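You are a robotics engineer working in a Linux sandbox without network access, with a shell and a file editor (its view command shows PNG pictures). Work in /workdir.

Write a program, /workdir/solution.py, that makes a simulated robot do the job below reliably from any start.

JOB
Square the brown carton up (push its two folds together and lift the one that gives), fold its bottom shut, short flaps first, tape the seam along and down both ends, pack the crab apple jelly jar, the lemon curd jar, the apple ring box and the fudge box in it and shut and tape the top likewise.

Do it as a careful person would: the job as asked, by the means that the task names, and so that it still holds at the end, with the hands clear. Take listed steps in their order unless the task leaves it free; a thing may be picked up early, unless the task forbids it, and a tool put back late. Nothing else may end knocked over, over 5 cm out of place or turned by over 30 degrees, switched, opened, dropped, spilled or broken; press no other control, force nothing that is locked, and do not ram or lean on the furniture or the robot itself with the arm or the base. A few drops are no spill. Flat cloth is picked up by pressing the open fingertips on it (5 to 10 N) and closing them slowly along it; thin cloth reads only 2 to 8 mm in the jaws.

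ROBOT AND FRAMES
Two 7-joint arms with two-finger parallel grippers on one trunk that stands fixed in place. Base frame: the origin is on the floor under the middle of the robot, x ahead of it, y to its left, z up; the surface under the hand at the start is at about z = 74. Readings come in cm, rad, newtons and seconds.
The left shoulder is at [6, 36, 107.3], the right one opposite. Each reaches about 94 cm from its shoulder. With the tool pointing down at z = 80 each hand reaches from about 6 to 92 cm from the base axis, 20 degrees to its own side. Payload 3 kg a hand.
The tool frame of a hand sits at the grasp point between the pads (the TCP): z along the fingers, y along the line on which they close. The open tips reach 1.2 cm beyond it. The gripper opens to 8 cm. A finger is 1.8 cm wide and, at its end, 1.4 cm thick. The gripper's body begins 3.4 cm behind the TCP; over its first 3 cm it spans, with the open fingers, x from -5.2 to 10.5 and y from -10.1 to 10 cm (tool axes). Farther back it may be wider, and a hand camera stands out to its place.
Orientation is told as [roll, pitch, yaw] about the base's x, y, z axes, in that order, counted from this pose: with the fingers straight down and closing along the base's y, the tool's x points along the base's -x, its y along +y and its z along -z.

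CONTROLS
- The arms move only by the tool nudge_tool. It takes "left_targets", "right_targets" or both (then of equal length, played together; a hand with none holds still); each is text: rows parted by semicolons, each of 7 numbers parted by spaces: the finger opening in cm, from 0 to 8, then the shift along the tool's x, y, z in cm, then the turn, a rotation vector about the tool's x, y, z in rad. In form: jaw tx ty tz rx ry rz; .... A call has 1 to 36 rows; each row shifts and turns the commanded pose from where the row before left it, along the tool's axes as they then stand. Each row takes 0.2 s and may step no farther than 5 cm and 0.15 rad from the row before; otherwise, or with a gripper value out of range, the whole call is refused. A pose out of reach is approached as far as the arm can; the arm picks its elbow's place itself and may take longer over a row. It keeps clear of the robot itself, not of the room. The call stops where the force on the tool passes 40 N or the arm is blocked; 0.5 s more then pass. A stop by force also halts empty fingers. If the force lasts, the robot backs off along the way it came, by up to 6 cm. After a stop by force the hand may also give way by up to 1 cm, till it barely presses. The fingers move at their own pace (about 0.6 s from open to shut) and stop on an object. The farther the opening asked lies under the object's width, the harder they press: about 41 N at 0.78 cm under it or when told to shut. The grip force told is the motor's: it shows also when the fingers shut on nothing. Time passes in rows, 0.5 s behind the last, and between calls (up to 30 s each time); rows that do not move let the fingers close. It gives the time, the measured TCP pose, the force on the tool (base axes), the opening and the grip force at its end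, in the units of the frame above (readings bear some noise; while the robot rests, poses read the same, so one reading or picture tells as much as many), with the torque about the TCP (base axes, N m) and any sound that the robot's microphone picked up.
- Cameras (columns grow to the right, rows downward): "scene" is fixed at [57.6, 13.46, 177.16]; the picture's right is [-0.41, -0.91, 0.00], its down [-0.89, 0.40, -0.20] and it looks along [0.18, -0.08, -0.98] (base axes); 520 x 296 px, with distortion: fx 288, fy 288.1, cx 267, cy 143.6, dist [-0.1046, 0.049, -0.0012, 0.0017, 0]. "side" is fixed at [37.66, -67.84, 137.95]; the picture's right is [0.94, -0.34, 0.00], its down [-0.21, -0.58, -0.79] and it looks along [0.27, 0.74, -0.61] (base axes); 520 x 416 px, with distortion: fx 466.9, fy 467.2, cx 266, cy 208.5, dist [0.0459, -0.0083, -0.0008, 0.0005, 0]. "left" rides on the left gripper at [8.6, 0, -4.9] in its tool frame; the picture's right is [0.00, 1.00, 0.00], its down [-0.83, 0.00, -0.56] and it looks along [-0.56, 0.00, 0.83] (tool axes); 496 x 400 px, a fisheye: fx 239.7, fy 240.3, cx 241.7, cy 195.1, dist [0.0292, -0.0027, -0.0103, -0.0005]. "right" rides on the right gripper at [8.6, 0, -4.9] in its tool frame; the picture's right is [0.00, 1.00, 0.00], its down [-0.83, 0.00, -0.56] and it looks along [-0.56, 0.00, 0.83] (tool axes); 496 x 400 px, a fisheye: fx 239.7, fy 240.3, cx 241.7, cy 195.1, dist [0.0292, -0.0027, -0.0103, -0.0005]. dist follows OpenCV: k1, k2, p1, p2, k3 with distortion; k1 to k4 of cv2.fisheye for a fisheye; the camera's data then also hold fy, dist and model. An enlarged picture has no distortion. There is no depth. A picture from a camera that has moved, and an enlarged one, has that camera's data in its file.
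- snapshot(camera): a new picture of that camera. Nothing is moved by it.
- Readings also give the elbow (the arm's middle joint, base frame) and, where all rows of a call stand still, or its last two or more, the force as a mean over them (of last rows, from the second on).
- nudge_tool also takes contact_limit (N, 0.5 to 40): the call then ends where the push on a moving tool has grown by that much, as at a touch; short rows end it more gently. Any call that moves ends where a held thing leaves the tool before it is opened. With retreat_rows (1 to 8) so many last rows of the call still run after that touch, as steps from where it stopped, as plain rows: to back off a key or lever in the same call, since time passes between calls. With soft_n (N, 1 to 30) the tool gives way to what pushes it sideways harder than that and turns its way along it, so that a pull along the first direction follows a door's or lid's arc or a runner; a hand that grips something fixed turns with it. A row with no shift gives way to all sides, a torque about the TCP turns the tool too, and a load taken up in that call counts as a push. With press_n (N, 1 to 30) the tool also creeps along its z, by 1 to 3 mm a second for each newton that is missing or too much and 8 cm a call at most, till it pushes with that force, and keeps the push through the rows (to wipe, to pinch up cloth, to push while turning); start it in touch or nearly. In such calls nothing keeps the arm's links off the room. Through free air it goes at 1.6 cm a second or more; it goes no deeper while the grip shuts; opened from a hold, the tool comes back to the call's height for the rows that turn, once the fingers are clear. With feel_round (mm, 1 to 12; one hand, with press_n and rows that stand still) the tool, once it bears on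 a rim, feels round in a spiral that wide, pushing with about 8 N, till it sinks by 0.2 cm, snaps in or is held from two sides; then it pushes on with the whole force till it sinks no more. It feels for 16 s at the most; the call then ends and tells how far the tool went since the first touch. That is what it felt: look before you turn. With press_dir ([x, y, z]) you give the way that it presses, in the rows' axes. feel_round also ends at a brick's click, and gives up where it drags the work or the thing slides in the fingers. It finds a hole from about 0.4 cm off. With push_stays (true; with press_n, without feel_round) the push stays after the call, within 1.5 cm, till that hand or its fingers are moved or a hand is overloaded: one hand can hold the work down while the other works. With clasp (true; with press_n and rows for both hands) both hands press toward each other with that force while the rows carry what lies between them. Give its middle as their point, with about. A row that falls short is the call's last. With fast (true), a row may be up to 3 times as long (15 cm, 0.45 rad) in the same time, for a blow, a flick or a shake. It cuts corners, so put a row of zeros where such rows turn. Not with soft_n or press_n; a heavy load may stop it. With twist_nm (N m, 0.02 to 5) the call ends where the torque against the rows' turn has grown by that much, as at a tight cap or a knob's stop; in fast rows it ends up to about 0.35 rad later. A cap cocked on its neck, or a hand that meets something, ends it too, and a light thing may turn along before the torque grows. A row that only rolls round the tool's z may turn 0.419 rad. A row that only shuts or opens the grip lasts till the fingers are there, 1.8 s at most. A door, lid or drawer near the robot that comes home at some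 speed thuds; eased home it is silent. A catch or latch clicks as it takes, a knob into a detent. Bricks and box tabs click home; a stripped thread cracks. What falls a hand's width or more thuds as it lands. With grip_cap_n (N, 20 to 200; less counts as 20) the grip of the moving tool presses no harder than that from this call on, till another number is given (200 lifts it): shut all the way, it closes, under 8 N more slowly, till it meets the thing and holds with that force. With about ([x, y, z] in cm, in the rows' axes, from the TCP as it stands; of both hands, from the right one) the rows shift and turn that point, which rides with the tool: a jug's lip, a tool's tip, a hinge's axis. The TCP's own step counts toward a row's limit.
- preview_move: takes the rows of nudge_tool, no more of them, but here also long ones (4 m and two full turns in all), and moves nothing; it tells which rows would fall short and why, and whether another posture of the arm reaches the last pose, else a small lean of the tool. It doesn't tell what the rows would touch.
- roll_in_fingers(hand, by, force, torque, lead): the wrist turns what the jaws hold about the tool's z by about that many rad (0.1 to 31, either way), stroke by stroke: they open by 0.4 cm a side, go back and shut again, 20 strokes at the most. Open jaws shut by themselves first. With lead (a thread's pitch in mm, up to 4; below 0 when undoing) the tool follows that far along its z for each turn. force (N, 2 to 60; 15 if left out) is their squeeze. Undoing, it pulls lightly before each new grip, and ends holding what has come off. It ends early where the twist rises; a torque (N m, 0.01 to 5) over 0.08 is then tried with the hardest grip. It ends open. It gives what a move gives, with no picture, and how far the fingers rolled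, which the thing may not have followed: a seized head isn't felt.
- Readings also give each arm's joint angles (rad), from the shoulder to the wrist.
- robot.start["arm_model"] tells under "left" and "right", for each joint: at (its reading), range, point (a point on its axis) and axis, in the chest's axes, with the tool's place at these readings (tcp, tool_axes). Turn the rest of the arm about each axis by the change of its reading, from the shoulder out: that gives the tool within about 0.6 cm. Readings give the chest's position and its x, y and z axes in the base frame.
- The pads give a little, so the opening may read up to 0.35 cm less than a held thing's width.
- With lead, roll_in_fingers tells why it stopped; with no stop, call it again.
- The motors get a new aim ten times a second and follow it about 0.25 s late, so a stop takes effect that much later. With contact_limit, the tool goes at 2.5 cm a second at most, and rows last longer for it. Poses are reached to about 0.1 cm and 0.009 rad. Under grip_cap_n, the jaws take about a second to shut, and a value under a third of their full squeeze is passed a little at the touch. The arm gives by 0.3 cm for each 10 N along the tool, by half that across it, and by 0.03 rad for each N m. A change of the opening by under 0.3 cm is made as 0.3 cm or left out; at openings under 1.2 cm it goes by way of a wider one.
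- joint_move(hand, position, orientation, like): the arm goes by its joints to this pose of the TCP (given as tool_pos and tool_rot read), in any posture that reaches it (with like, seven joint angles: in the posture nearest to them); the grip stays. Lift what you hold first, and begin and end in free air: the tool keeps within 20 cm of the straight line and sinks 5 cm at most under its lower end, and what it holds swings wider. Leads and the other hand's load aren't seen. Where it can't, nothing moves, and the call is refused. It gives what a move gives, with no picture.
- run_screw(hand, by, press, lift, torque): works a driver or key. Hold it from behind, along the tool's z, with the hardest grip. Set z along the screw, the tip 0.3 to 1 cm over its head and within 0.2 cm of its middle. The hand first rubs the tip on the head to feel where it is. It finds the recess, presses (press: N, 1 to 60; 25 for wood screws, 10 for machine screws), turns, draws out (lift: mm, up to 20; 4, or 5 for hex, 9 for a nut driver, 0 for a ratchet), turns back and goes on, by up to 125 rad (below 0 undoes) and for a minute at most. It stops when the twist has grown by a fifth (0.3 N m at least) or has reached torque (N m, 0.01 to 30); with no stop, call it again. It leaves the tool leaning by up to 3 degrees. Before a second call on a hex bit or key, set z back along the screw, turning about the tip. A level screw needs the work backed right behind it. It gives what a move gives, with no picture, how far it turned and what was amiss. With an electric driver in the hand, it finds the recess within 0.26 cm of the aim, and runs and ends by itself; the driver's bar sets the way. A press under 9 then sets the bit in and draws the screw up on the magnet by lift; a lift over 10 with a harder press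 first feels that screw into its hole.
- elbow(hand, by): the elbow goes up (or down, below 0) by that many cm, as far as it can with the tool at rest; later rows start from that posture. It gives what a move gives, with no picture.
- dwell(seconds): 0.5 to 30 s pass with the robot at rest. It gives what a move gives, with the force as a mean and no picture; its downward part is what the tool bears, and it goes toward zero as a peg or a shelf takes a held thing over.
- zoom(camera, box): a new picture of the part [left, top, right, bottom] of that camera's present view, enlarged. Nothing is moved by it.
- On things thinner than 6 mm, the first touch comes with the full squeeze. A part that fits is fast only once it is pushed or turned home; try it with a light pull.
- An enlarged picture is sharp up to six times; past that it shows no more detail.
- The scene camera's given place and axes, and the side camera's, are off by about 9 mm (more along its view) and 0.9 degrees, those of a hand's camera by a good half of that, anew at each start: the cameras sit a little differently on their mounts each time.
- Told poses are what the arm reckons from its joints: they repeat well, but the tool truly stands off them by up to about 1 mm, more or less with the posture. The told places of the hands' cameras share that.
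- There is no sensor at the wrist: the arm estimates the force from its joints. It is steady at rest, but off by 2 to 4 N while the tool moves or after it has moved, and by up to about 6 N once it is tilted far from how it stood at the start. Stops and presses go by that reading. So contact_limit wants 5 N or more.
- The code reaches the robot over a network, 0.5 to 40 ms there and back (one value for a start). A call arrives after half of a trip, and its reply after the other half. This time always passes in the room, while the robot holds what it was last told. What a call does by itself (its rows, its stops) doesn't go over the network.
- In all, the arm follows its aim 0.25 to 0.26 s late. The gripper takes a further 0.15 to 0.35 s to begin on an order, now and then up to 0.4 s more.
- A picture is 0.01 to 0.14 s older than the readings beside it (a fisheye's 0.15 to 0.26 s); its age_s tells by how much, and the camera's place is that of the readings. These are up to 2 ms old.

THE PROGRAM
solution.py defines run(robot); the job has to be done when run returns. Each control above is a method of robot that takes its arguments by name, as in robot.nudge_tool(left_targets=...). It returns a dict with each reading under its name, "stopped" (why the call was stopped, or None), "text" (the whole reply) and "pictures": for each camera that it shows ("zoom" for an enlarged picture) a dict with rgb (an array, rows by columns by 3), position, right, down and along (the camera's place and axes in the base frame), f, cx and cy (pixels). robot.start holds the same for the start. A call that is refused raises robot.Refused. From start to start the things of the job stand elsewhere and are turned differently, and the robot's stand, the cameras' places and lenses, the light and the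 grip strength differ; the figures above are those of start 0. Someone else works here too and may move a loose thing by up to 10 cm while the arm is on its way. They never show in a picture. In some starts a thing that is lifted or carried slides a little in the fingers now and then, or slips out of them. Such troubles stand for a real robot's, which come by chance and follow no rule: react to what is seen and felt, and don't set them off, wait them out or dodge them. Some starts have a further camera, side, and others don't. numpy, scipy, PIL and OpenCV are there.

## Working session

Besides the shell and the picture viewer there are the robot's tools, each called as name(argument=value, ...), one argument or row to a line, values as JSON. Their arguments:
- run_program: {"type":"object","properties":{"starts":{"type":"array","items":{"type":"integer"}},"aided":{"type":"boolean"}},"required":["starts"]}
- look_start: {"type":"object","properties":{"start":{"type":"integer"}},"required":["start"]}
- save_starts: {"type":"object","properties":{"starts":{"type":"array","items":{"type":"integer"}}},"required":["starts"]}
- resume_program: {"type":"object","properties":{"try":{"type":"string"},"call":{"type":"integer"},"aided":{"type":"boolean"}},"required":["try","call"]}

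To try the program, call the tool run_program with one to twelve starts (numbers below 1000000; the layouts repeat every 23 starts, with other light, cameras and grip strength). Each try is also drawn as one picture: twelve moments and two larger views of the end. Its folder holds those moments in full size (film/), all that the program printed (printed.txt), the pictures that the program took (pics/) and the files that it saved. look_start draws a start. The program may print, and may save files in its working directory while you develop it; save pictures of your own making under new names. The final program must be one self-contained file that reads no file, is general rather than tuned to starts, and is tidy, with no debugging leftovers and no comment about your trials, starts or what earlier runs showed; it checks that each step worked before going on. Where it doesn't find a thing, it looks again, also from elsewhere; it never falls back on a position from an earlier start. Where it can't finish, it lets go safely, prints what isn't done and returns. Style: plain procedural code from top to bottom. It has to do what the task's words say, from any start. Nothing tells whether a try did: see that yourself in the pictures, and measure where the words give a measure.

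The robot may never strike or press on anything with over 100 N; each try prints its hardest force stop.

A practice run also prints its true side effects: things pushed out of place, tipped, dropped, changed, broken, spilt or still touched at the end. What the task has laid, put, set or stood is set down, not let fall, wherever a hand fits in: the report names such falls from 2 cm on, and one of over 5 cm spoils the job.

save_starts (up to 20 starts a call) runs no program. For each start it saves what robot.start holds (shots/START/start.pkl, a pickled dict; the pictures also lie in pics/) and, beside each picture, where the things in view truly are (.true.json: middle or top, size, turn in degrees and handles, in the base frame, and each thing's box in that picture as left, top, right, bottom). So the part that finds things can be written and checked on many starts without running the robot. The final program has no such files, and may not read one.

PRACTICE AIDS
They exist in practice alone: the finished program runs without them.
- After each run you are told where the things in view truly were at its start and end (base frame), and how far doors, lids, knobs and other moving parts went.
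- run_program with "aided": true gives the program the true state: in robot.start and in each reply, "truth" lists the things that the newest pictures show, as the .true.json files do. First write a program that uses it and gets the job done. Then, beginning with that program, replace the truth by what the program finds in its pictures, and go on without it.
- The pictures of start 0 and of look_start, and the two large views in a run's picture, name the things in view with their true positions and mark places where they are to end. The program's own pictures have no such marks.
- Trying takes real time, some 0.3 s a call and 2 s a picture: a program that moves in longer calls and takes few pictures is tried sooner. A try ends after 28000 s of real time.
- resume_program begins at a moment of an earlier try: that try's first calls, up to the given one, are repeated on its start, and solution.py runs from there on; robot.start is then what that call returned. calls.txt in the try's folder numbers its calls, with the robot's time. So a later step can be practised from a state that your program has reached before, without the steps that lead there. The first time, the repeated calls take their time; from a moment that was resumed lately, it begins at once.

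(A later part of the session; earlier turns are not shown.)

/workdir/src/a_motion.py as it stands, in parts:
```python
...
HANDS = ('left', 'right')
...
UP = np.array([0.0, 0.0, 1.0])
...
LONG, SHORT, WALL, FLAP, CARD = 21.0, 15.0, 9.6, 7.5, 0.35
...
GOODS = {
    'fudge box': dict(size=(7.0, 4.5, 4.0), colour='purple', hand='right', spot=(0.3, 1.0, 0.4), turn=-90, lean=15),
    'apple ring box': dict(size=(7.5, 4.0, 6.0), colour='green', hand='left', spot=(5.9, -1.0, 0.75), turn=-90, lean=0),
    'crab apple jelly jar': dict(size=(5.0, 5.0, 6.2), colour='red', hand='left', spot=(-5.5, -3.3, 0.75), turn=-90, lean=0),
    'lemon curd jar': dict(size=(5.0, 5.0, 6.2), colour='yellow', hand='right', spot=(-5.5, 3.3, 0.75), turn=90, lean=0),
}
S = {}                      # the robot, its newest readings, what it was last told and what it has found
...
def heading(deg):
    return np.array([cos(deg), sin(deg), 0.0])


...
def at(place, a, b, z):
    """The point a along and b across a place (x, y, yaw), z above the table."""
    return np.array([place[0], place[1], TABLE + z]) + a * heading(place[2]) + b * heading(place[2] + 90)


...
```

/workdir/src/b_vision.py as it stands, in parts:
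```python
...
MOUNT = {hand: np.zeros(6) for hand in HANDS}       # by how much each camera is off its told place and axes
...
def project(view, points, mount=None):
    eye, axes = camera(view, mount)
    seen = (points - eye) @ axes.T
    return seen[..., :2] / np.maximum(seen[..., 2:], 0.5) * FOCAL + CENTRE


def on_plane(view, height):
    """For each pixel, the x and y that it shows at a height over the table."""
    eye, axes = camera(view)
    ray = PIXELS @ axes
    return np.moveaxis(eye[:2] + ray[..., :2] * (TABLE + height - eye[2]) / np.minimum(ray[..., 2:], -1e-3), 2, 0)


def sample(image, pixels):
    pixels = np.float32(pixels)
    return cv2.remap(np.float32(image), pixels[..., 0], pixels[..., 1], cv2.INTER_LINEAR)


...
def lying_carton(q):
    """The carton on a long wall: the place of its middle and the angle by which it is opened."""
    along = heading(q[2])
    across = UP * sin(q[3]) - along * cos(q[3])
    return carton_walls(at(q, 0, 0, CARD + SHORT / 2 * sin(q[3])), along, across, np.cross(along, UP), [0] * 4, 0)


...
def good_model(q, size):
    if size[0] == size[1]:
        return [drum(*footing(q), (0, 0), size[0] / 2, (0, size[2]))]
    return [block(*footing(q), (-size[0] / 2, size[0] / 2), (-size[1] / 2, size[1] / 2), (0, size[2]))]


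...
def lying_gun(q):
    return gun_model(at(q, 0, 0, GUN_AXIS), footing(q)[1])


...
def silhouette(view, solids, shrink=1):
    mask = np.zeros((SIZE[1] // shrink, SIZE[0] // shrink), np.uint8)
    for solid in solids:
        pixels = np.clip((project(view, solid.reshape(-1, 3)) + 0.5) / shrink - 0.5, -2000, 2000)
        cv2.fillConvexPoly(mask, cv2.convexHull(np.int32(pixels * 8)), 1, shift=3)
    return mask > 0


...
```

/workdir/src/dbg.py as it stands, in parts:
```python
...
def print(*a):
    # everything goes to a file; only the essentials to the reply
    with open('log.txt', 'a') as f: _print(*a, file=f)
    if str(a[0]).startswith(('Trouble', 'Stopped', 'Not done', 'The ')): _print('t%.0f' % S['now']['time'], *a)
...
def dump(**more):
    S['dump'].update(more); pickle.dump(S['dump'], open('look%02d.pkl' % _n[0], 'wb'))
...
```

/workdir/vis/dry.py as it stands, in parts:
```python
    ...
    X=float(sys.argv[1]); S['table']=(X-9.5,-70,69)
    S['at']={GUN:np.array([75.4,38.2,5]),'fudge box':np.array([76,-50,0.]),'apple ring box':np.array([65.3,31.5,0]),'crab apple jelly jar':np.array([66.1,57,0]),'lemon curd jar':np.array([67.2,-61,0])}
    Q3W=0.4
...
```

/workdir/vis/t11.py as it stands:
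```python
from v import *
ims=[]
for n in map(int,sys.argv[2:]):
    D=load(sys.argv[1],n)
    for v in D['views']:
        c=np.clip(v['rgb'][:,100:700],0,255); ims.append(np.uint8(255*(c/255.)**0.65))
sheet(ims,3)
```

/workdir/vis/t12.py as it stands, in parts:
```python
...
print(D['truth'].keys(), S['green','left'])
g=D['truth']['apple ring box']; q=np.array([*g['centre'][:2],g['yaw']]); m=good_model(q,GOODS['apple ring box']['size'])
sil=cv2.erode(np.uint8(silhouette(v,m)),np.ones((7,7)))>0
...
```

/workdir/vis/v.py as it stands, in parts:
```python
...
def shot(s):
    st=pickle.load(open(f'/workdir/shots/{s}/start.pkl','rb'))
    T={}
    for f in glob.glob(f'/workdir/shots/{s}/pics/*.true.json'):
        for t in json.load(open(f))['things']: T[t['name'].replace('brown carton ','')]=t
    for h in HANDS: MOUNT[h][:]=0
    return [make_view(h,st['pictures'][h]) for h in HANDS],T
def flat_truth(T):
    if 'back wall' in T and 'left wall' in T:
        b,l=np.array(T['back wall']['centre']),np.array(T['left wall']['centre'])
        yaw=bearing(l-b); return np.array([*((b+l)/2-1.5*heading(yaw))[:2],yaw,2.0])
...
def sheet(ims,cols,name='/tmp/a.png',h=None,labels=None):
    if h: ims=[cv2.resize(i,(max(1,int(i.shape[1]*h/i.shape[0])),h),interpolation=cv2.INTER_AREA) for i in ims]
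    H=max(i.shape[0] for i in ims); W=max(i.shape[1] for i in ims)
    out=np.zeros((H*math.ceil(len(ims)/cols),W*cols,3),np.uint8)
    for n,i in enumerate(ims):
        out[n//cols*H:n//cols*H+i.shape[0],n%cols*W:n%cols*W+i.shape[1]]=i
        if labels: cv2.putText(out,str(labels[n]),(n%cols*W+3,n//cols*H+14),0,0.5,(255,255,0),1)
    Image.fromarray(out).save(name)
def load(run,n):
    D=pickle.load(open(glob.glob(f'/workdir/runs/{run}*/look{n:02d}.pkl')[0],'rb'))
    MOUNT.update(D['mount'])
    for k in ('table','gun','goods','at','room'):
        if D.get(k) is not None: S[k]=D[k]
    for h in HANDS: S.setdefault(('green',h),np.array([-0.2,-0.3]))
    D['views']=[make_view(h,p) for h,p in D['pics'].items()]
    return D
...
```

View /tmp/a.png

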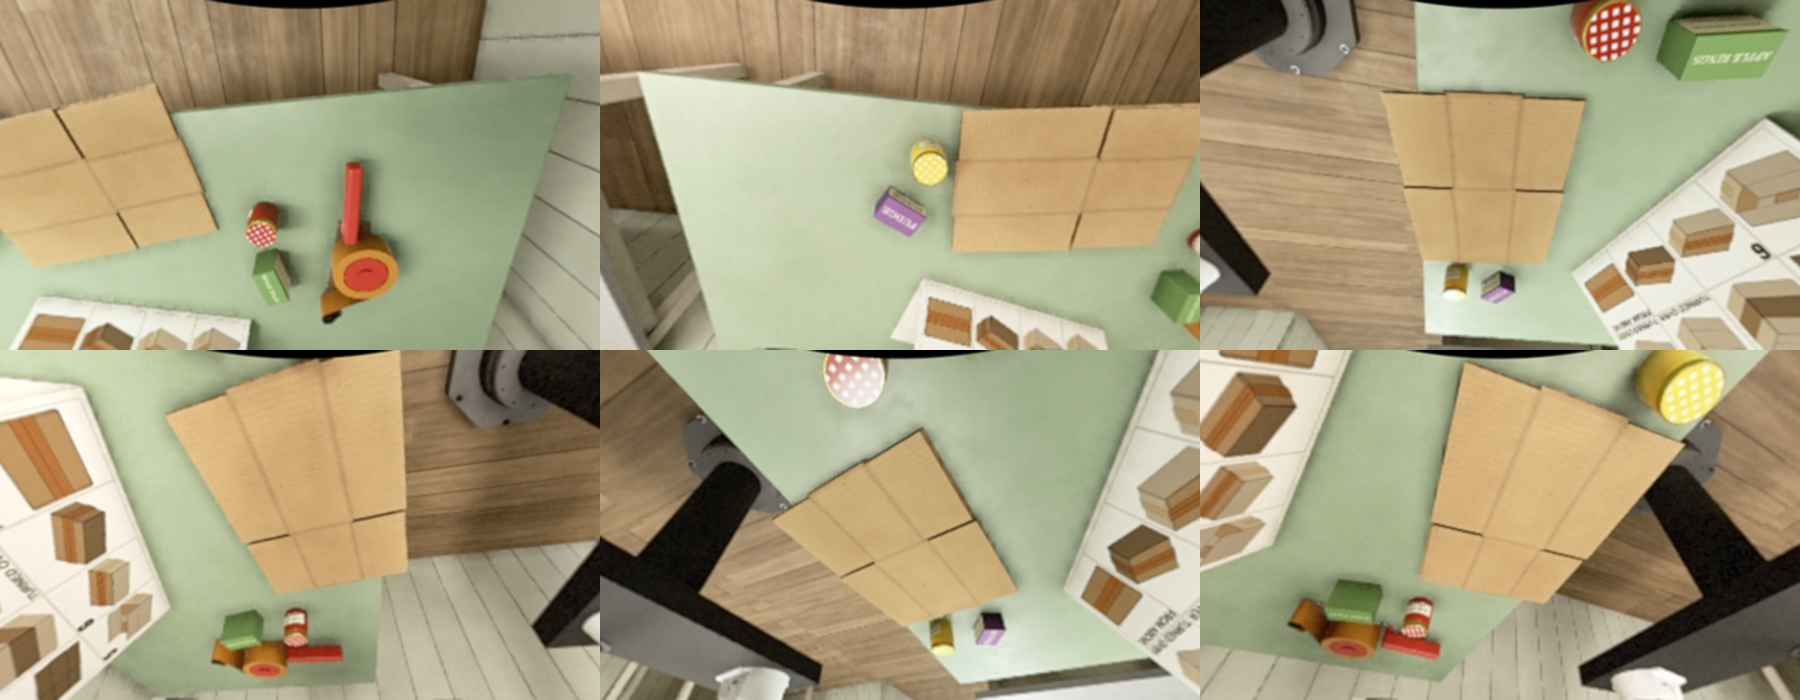

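```bash
cd /workdir/vis && cat > hue.py <<'E'
from v import *
rng=np.random.default_rng(0)
P={}
def add(k,v,m,n=150):
    i=np.flatnonzero(m&(v['light']>10))
    if len(i)<20: return
    i=rng.choice(i,min(n,len(i)))
    P.setdefault(k,[]).append(np.column_stack([v['red'].flat[i],v['blue'].flat[i],v['light'].flat[i]]))
def er(m,k): return cv2.erode(np.uint8(m),np.ones((k,k)))>0
def di(m,k): return cv2.dilate(np.uint8(m),np.ones((k,k)))>0
def do(views,T):
    for v in views:
        sil={}
        for name in GOODS:
            if name in T and not T[name].get('tilt') and T[name]['centre'][2]<78:
                g=T[name]; sil[name]=silhouette(v,good_model([*g['centre'][:2],g['yaw']],GOODS[name]['size']))
        if 'red tape gun' in T:
            g=T['red tape gun']; sil['gun']=silhouette(v,lying_gun([*g['handles'][0][:2],g['yaw']]))
        q=flat_truth(T)
        if q is None: continue
        sil['card']=silhouette(v,lying_carton(q))
        for k,m in sil.items():
            oth=np.any([di(o,7) for j,o in sil.items() if j!=k and (k in('card','gun') or j not in ('card',))]+[m&False],axis=0)
            add(k,v,er(m,7)&~oth)
        x,y=on_plane(v,0)
        if len(sil)==6:
            add('table',v,(x>60)&(x<84)&(abs(y)<58)&~np.any([di(o,21) for o in sil.values()],axis=0),600)
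for s in range(23):
    for h in HANDS: S.pop(('green',h),None)
    do(*shot(s))
for run,ns in (('065_start101',range(1,14)),('065_start104',range(1,13)),('065_start102',range(1,4)),('065_start103',range(1,4)),('060',range(1,4))):
    T={}
    for n in ns: T.update(load(run,n)['truth'])
    M=load(run,4)['mount']
    for n in ns:
        D=load(run,n); MOUNT.update(M); do(D['views'],T)
P={k:np.vstack(p) for k,p in P.items()}
pickle.dump(P,open('/tmp/P.pkl','wb'))
E
python3 hue.py; cat > hue2.py <<'E'
from v import *
P=pickle.load(open('/tmp/P.pkl','rb'))
col={'table':(255,255,255),'card':(200,150,90),'gun':(255,120,0),'fudge box':(200,0,255),'apple ring box':(0,255,0),'crab apple jelly jar':(255,0,0),'lemon curd jar':(255,255,0)}
def plot(ix,iy,rx,ry,keys,W=600,H=500):
    im=np.zeros((H,W,3),np.uint8)
    fx=lambda x:(x-rx[0])/(rx[1]-rx[0])*W; fy=lambda y:H-(y-ry[0])/(ry[1]-ry[0])*H
    for t in np.arange(-3,3,0.2 if ry[1]-ry[0]>1.5 else 0.1): cv2.line(im,(0,int(fy(t))),(W,int(fy(t))),(50,50,50)); cv2.putText(im,'%.1f'%t,(0,int(fy(t))),0,0.35,(150,150,255))
    for t in (np.arange(0,256,50) if ix==2 else np.arange(-3,3,0.2)): cv2.line(im,(int(fx(t)),0),(int(fx(t)),H),(50,50,50)); cv2.putText(im,'%.1f'%t,(int(fx(t)),H-3),0,0.35,(150,150,255))
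    for k in keys:
        p=P[k][:9000*3:3] if k!='table' else P[k][::4]
        x,y=fx(p[:,ix]).astype(int),fy(p[:,iy]).astype(int); ok=(x>=0)&(x<W)&(y>=0)&(y<H); im[y[ok],x[ok]]=col[k]
    return im
sheet([plot(0,1,(-0.6,2),(-1.8,1),list(col)),plot(0,1,(-0.5,0.4),(-0.9,0.4),['table','apple ring box']),plot(2,1,(0,255),(-0.9,0.4),['table','apple ring box']),
 plot(2,0,(0,255),(-0.5,0.4),['table','apple ring box']),plot(2,0,(0,255),(-0.2,2),['table','card','gun','crab apple jelly jar']),plot(2,1,(0,255),(-1.8,0.6),['table','card','gun','lemon curd jar'])],3)
E
python3 hue2.py
```

```text
(no output)
```

View /tmp/a.png

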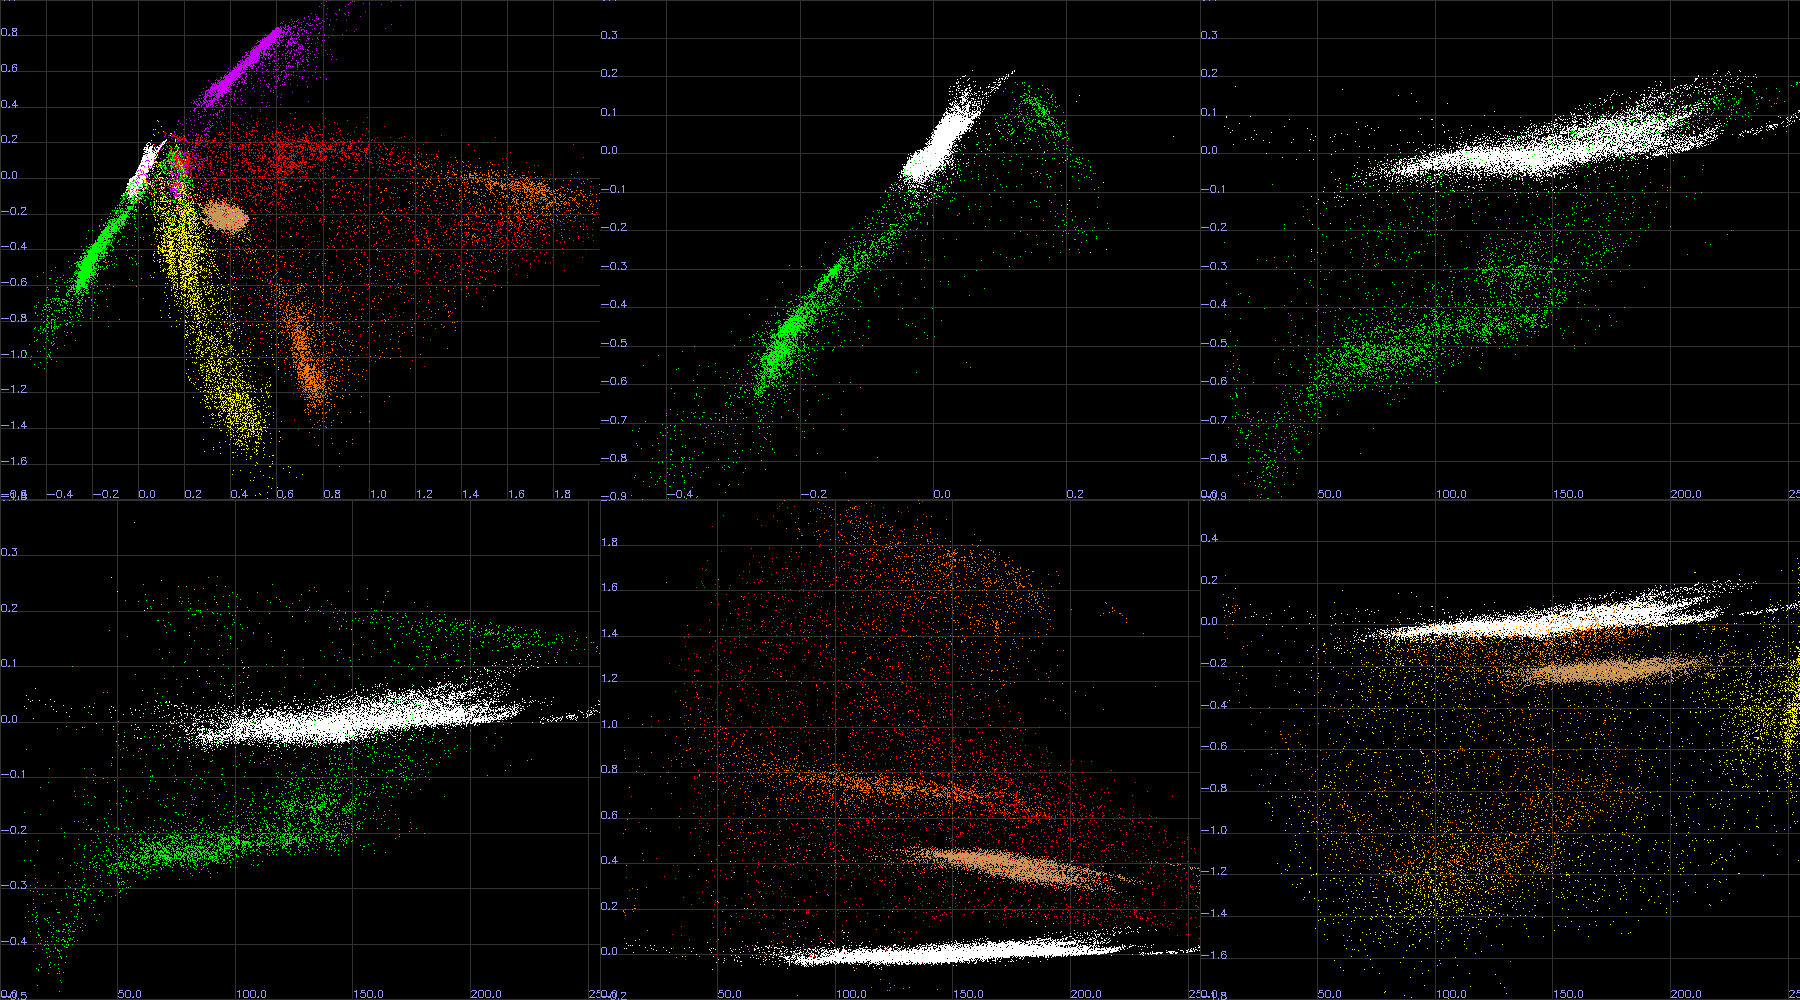

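```bash
cd /workdir/vis && cut -c1-200 ../runs/065_start103/log.txt | grep -v "^s \|^put\|^picked"; python3 t11.py 065_start103 19 20 21 23 24 25
```

```text
mount [[-0.08, -0.03, -0.87, 0.2, -0.15, -0.09], [-0.27, -0.07, -1.06, 0.0, 0.08, 0.24]] merit 0.58 table [ 59. -76.  55.]
look 3 t12 flat [73.0, -16.3, 92.0, 2.0] err [0.0, -0.2, -0.3, 0.0]  
look 3 t12 gun [68.7, 27.0, 0.6] err [0.2, -0.1, 0.6]  
look 3 t12 fudge box [83.3, -40.5, 82.2] err [-0.1, -0.1, 3.2]  
look 3 t12 apple ring box [85.9, 15.0, 16.5] err [0.1, -0.0, -0.5]  
look 9 t40 crab apple jelly jar [60.7, 6.5, 0.0] err [0.0, -0.0, 0.0]  
look 9 t40 lemon curd jar [63.7, -41.1, 0.0] err [-0.1, -0.1, 0.0]  
park crab apple jelly jar [66. 46.  0.] 1.1
look 10 t45 crab apple jelly jar [60.5, 6.8, 0.0] err [-0.2, 0.3, 0.0]  
park lemon curd jar [ 72. -50.   0.] 1.4
look 11 t67 lemon curd jar [63.8, -40.9, 0.0] err [-0.0, 0.1, 0.0]  
park fudge box [ 75. -62.   0.] 1.3
look 12 t87 fudge box [83.3, -40.4, 79.6] err [-0.1, 0.0, 0.6]  
park apple ring box [77. 52.  0.] -0.6
look 13 t107 apple ring box [85.6, 15.0, 16.9] err [-0.2, -0.0, -0.1]  
look 14 t128 lying [73.1, -16.2, 92.0, 1.8] err [0.1, -0.1, -0.3, -0.2] [0.62] 
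pressing t133 l F[1, -1, 5] d[-0.08, -0.02, 0.36] g7.01 r F[-4, -1, 10] d[0.07, 0.05, 0.54] g7.02 
look 15 t140 lying [68.7, -19.0, 89.4, 1.8] err [0.1, -0.1, -0.0, -0.2] [0.59, 0.59] 
preloaded t147 l F[-1, 28, 5] d[0.21, 1.32, 0.07] g6.05 r F[0, -25, 0] d[-0.04, -1.49, 0.23] g6.00 
opened t157 l F[2, 1, 0] d[-0.06, 0.06, 0.1] g6.03 r F[-4, -6, 9] d[0.01, -0.15, 0.72] g6.00 
over t166 l F[1, -1, -2] d[-0.0, -0.14, -0.03] g6.03 r F[-2, -5, 9] d[0.01, -0.14, 0.59] g6.00 
look 16 t181 lying [68.7, -12.6, 89.5, 89.5] err [0.1, -0.0, 0.1, 0.4] [0.55, 0.55] 
clasped t198 l F[1, 10, -5] d[0.13, 0.66, 0.01] g5.04 r F[0, -8, -2] d[0.23, -0.64, -0.01] g4.99 
rolled t207 l F[0, 10, -7] d[0.26, 0.55, -0.06] g5.04 r F[0, -10, -3] d[0.25, -0.73, -0.09] g4.99 
look 17 t221 upright [68.6, -11.2, 90.2, -0.1, -1.9, 0.3, 1.9, 0.4] err [0.1, -0.1, 0.2, 0.3, -1.9, 0.1, 1.9, 0.4] [0.6, 0.04] 
look 18 t249 upright [68.7, -1.0, 40.0, -1.2, -1.7, -0.3, 2.0, 2.4] err [0.0, -0.2, -0.6, 0.3, -1.7, -0.4, 2.0, 2.5] [0.61, 0.26] 
shorts down t275 l F[-1, -1, 9] d[-0.07, 0.02, 0.49] g8.00 r F[1, 0, 4] d[0.04, 0.06, 0.18] g8.00 
look 19 t283 upright [68.6, -0.9, 35.2, -2.5, 68.7, -2.0, 69.9, 0.1] err [0.1, -0.1, -0.1, -0.0, 1.0, -0.9, -0.0, 1.6] [0.6, 0.63] 
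held t296 l F[1, 0, 1] d[0.06, -0.02, 0.08] g8.00 r F[-2, -1, 3] d[0.13, -0.04, -0.03] g7.97 
left long t309 l F[4, -6, 8] d[0.15, -0.15, 0.46] g4.03 r F[-1, 2, 2] d[0.08, 0.01, -0.01] g8.00 
right long t331 l F[6, -7, 6] d[0.17, -0.21, 0.48] g4.03 r F[-5, 8, 11] d[-0.09, 0.39, 0.57] g3.98 
look 20 t337 upright [68.6, -0.8, 35.2, -2.6, 87.4, 52.6, 87.1, 52.9] err [0.1, -0.0, -0.0, -0.1, -1.4, -0.4, -1.7, 0.1] [0.64, 0.64] 
look 21 t356 gun [68.6, 26.8, 0.9] err [0.1, -0.3, 0.9]  
holder t374 l F[0, 0, -4] d[0.02, -0.16, -0.09] g2.21 r F[0, 2, 10] d[0.07, 0.1, 0.35] g4.42 
touch -0.30 [18.36056283 -3.35       -0.35      ] t390 l F[0, -2, 0] d[0.01, -0.16, 0.13] g2.21 r F[1, 1, 8] d[0.1, 0.07, 0.32] g4.43  rip
tack t393 l F[-1, -5, 1] d[-0.06, -0.14, 0.29] g2.19 r F[2, 1, 7] d[0.09, 0.07, 0.32] g4.45  rip, rip
let go t397 l F[0, -2, -9] d[-0.02, -0.24, -0.08] g2.21 r F[0, 0, -1] d[-0.02, -0.06, -0.01] g4.50  snap
steady t405 l F[0, -3, -9] d[-0.06, -0.2, -0.05] g2.21 r F[-3, -1, 12] d[0.0, 0.0, 0.0] g8.00 
near wall F [-9, -3, -6] d [-0.49, -0.01, -0.1] M [-1, 106, -20] g2.21  
cut F [1, -4, -10] d [0.06, -0.09, -0.17] M [-2, -73, -4] g2.22   snap
look 23 t484 upright [68.5, -0.8, 35.5, -2.6, 89.5, 90.0, 89.7, 87.5] err [-0.0, -0.0, -0.1, -0.1, -0.5, -0.3, -0.3, -2.8] [0.58, 0.57] 
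tape [ 75  73  73  73  74  75  75  78  76  76  77  76  75  75  76  75  76  75
  75  74  -2   7  10   2 100  95  94  95]
Trouble: the tape gun is not to be found
look 34 t559 upright [68.5, -0.7, 35.5, -2.6, 89.1, 89.9, 89.3, 87.8] err [0.0, 0.0, -0.1, -0.1, -0.9, -0.4, -0.7, -2.5] [0.59, 0.59] 
tape [ 67  68  69  71  72  73  73  75  74  76  77  76  73  73  73  72  71  71
  71  71  22   8  15  11 101 100  99 100]
Trouble: the tape gun is not to be found
look 45 t633 upright [68.5, -0.8, 35.4, -2.6, 88.6, 89.3, 89.0, 87.6] err [0.0, -0.0, -0.2, -0.1, -1.4, -1.0, -1.0, -2.7] [0.59, 0.59] 
tape [ 68  67  68  69  70  71  71  74  74  74  75  73  73  73  73  71  71  70
  68  71  19   9   7   5 103  99  95  99]
Trouble: the tape gun is not to be found
look 56 t708 upright [68.5, -0.7, 35.6, -2.6, 88.3, 90.2, 88.6, 87.6] err [0.0, 0.0, -0.0, -0.1, -1.7, -0.1, -1.4, -2.7] [0.59, 0.59] 
tape [ 67  67  67  68  70  71  73  74  74  75  74  73  72  71  73  71  71  70
  68  70  12   9   6   0 100 100 103  99]
Stopped: the tape does not run along the seam and down both ends.
Not done: tape its bottom, pack the fudge box, pack the apple ring box, pack the crab apple jelly jar, pack the lemon curd jar, fold its top shut, tape its top.
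```

View /tmp/a.png

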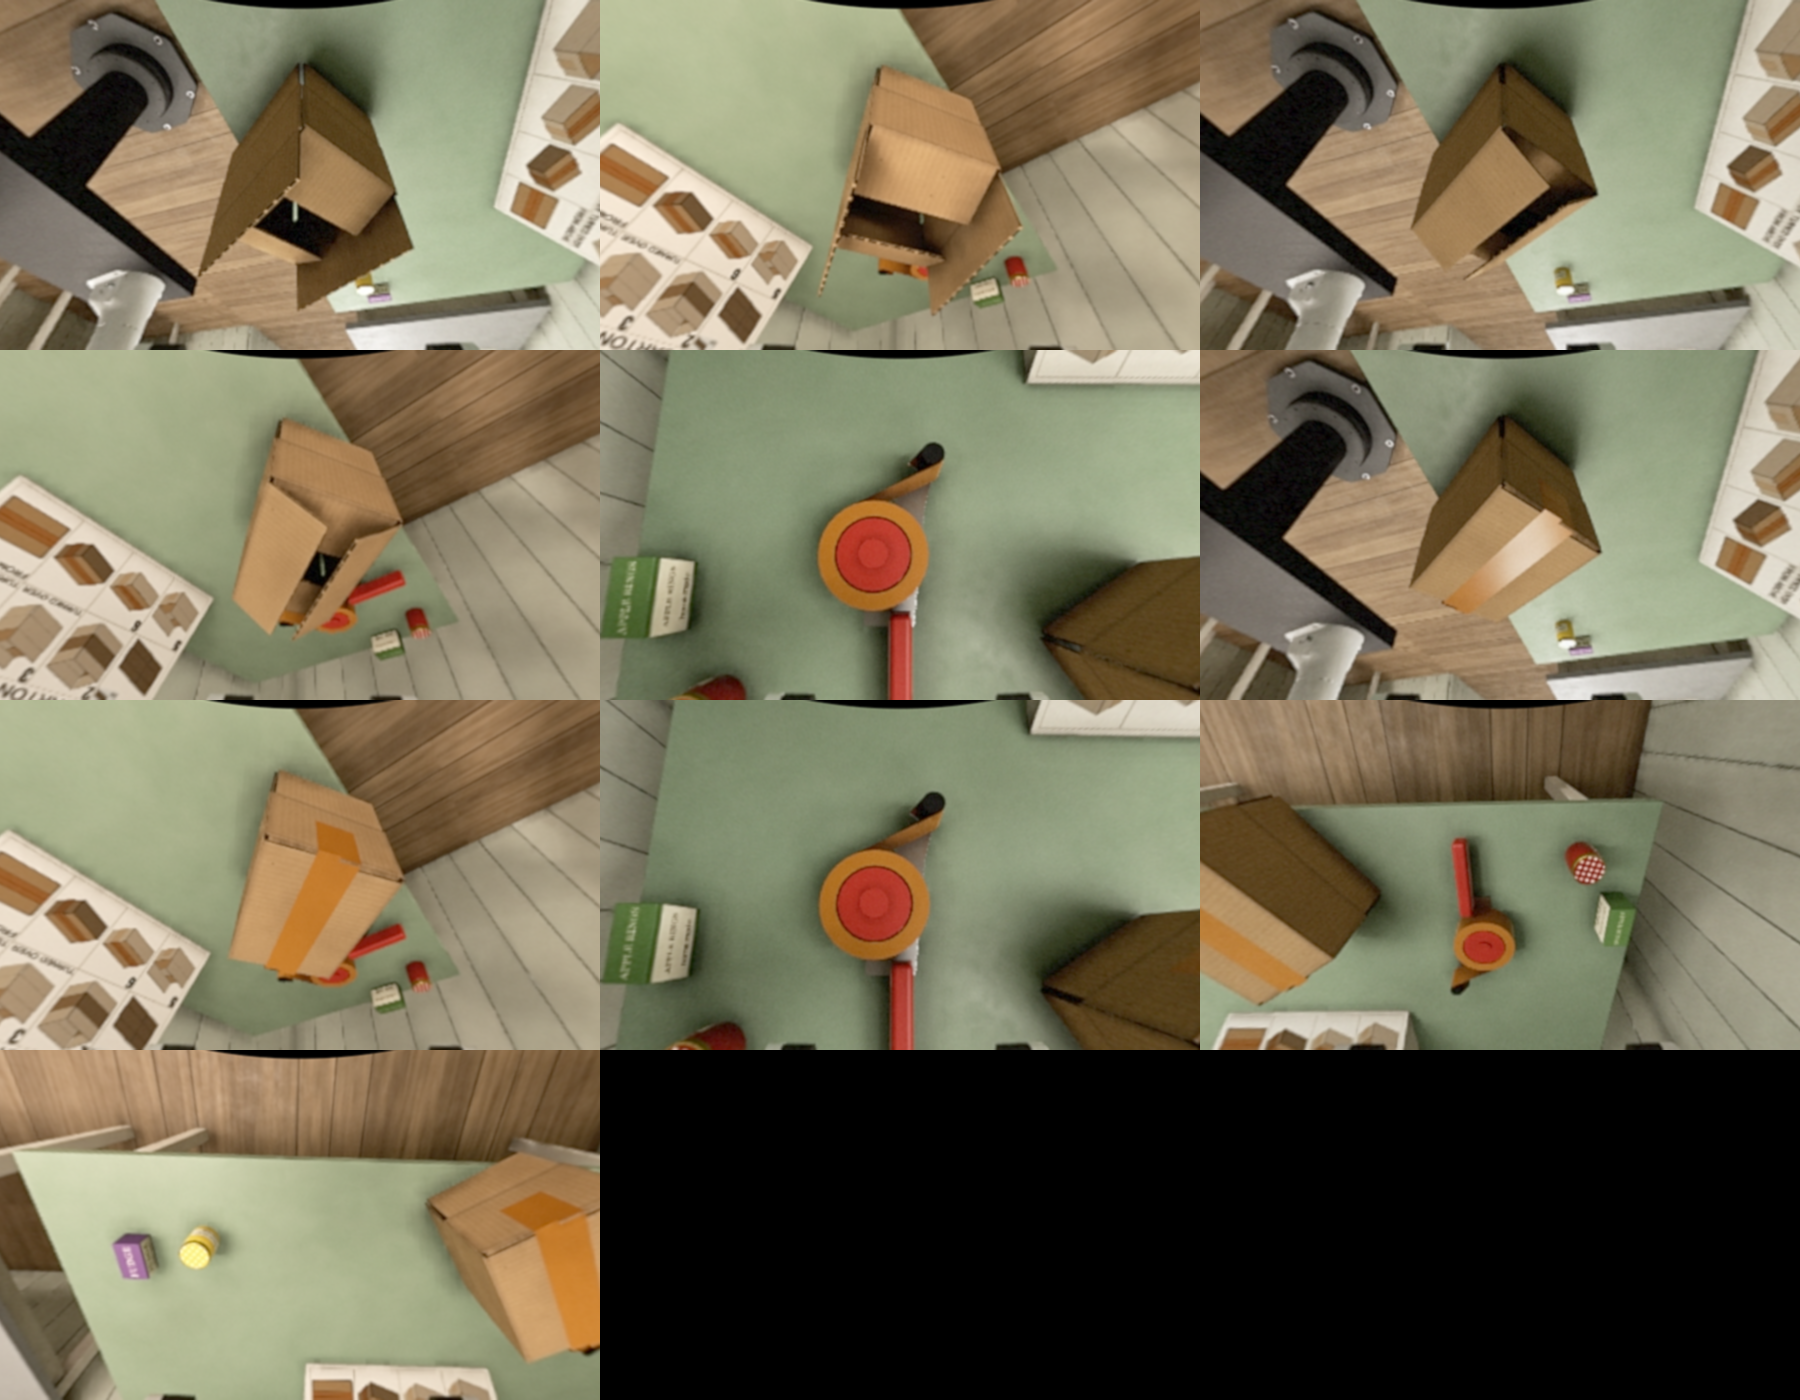

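```bash
cd /workdir/vis && cat > t13.py <<'E'
from v import *
ims=[]
for run,n in [a.split(':') for a in sys.argv[1:]]:
    D=load(run,int(n)); q=D['found']; hinge=D['hinge']
    row=[]
    for side,v in zip((1,-1),D['views']):
        b,z=np.meshgrid(np.arange(-8,8,0.1),np.arange(1,-9,-0.1))
        pts=at(q,side*(LONG/2+CARD),0,hinge)+b[...,None]*heading(q[2]+90+q[3])+z[...,None]*UP
        px=project(v,pts); rgb=sample(v['rgb'],px)
        g=150/np.median(rgb[...,0]); row+=[np.uint8(np.clip(rgb*g,0,255))]
        for k in ('red','blue'):
            a=sample(v[k],px); row.append(np.uint8(np.clip(128+300*(a-np.median(a)),0,255))[...,None].repeat(3,2))
            print(run,side,k,'tape %.2f card %.2f'%(np.median(a[20:50,65:95]),np.median(a[20:50,np.r_[20:45,115:140]])),end='; ')
        print('light',np.median(rgb[20:50,65:95],axis=(0,1)),np.median(rgb[20:50,np.r_[20:45,115:140]],axis=(0,1)))
    ims+=row
sheet(ims,6,h=190)
E
grep -h "look .*upright" ../runs/065_start102/log.txt | cut -c1-90; grep -h "^tape" -A1 ../runs/065_start102/log.txt; python3 t13.py 065_start103:23 065_start102:16 065_start102:19 065_start102:25
```

```text
look 10 t179 upright [68.5, -11.1, 90.1, 0.5, -0.8, -0.1, 0.7, 0.1] err [0.2, -0.0, 0.1, 0
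look 11 t208 upright [68.6, -0.9, 40.4, -1.1, -0.6, 0.3, 0.3, 0.8] err [0.1, -0.0, 0.6, -0
look 12 t242 upright [68.8, -0.8, 35.9, -2.9, 67.4, -2.0, 70.7, -0.9] err [0.2, -0.0, 0.3,
look 13 t299 upright [68.7, -0.8, 35.9, -2.4, 88.4, 52.1, 86.9, 52.2] err [0.1, -0.0, 0.3,
look 16 t446 upright [68.5, -0.8, 36.2, -2.5, 89.1, 87.5, 89.7, 86.3] err [0.1, -0.0, 0.2,
look 19 t564 upright [68.5, -0.8, 36.6, -2.5, 88.2, 87.2, 89.5, 86.2] err [0.1, -0.0, 0.2,
look 22 t683 upright [68.5, -0.8, 37.1, -2.5, 87.2, 87.9, 89.2, 86.3] err [0.1, 0.0, 0.2, 
look 25 t803 upright [68.4, -0.8, 37.3, -2.4, 89.1, 88.7, 89.8, 86.5] err [0.1, -0.0, 0.4,
tape [66 65 65 67 67 69 66 68 70 69 69 69 68 69 70 70 68 70 70 71 12  9  6 -1
 97 96 95 95]
--
tape [64 64 64 66 65 66 68 68 67 69 68 71 68 68 67 67 66 64 64 67 14 12  9  7
 97 97 99 93]
--
tape [ 64  63  66  65  65  65  66  66  68  67  68  69  69  68  67  67  67  66
  66  66  14  14  10   6 103  98  98  92]
--
tape [ 65  64  64  65  67  67  68  67  69  69  70  69  69  68  68  66  67  66
  64  66  14  10  11   9 101  99  96  97]
065_start103 1 red tape 0.59 card 0.49; 065_start103 1 blue tape -0.81 card -0.67; light [56.3  31.87  6.52] [42.79 26.78  6.55]
065_start103 -1 red tape 0.81 card 0.47; 065_start103 -1 blue tape -1.24 card -0.27; light [140.33  62.9    8.19] [139.    90.12  46.02]
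065_start102 1 red tape 0.55 card 0.45; 065_start102 1 blue tape -0.77 card -0.64; light [79.85 50.   13.41] [61.74 43.13 13.25]
065_start102 -1 red tape 0.78 card 0.44; 065_start102 -1 blue tape -1.25 card -0.28; light [146.85  69.12   9.63] [149.75 101.29  52.98]
065_start102 1 red tape 0.57 card 0.45; 065_start102 1 blue tape -0.82 card -0.65; light [78.26 48.04 11.65] [60.66 41.86 12.57]
065_start102 -1 red tape 0.78 card 0.44; 065_start102 -1 blue tape -1.28 card -0.29; light [146.26  68.71   9.19] [147.74  99.66  51.74]
065_start102 1 red tape 0.57 card 0.45; 065_start102 1 blue tape -0.86 card -0.67; light [70.64 42.84  9.41] [55.62 38.3  10.92]
065_start102 -1 red tape 0.78 card 0.45; 065_start102 -1 blue tape -1.30 card -0.29; light [133.21  62.16   7.46] [133.61  89.81  45.9 ]
```

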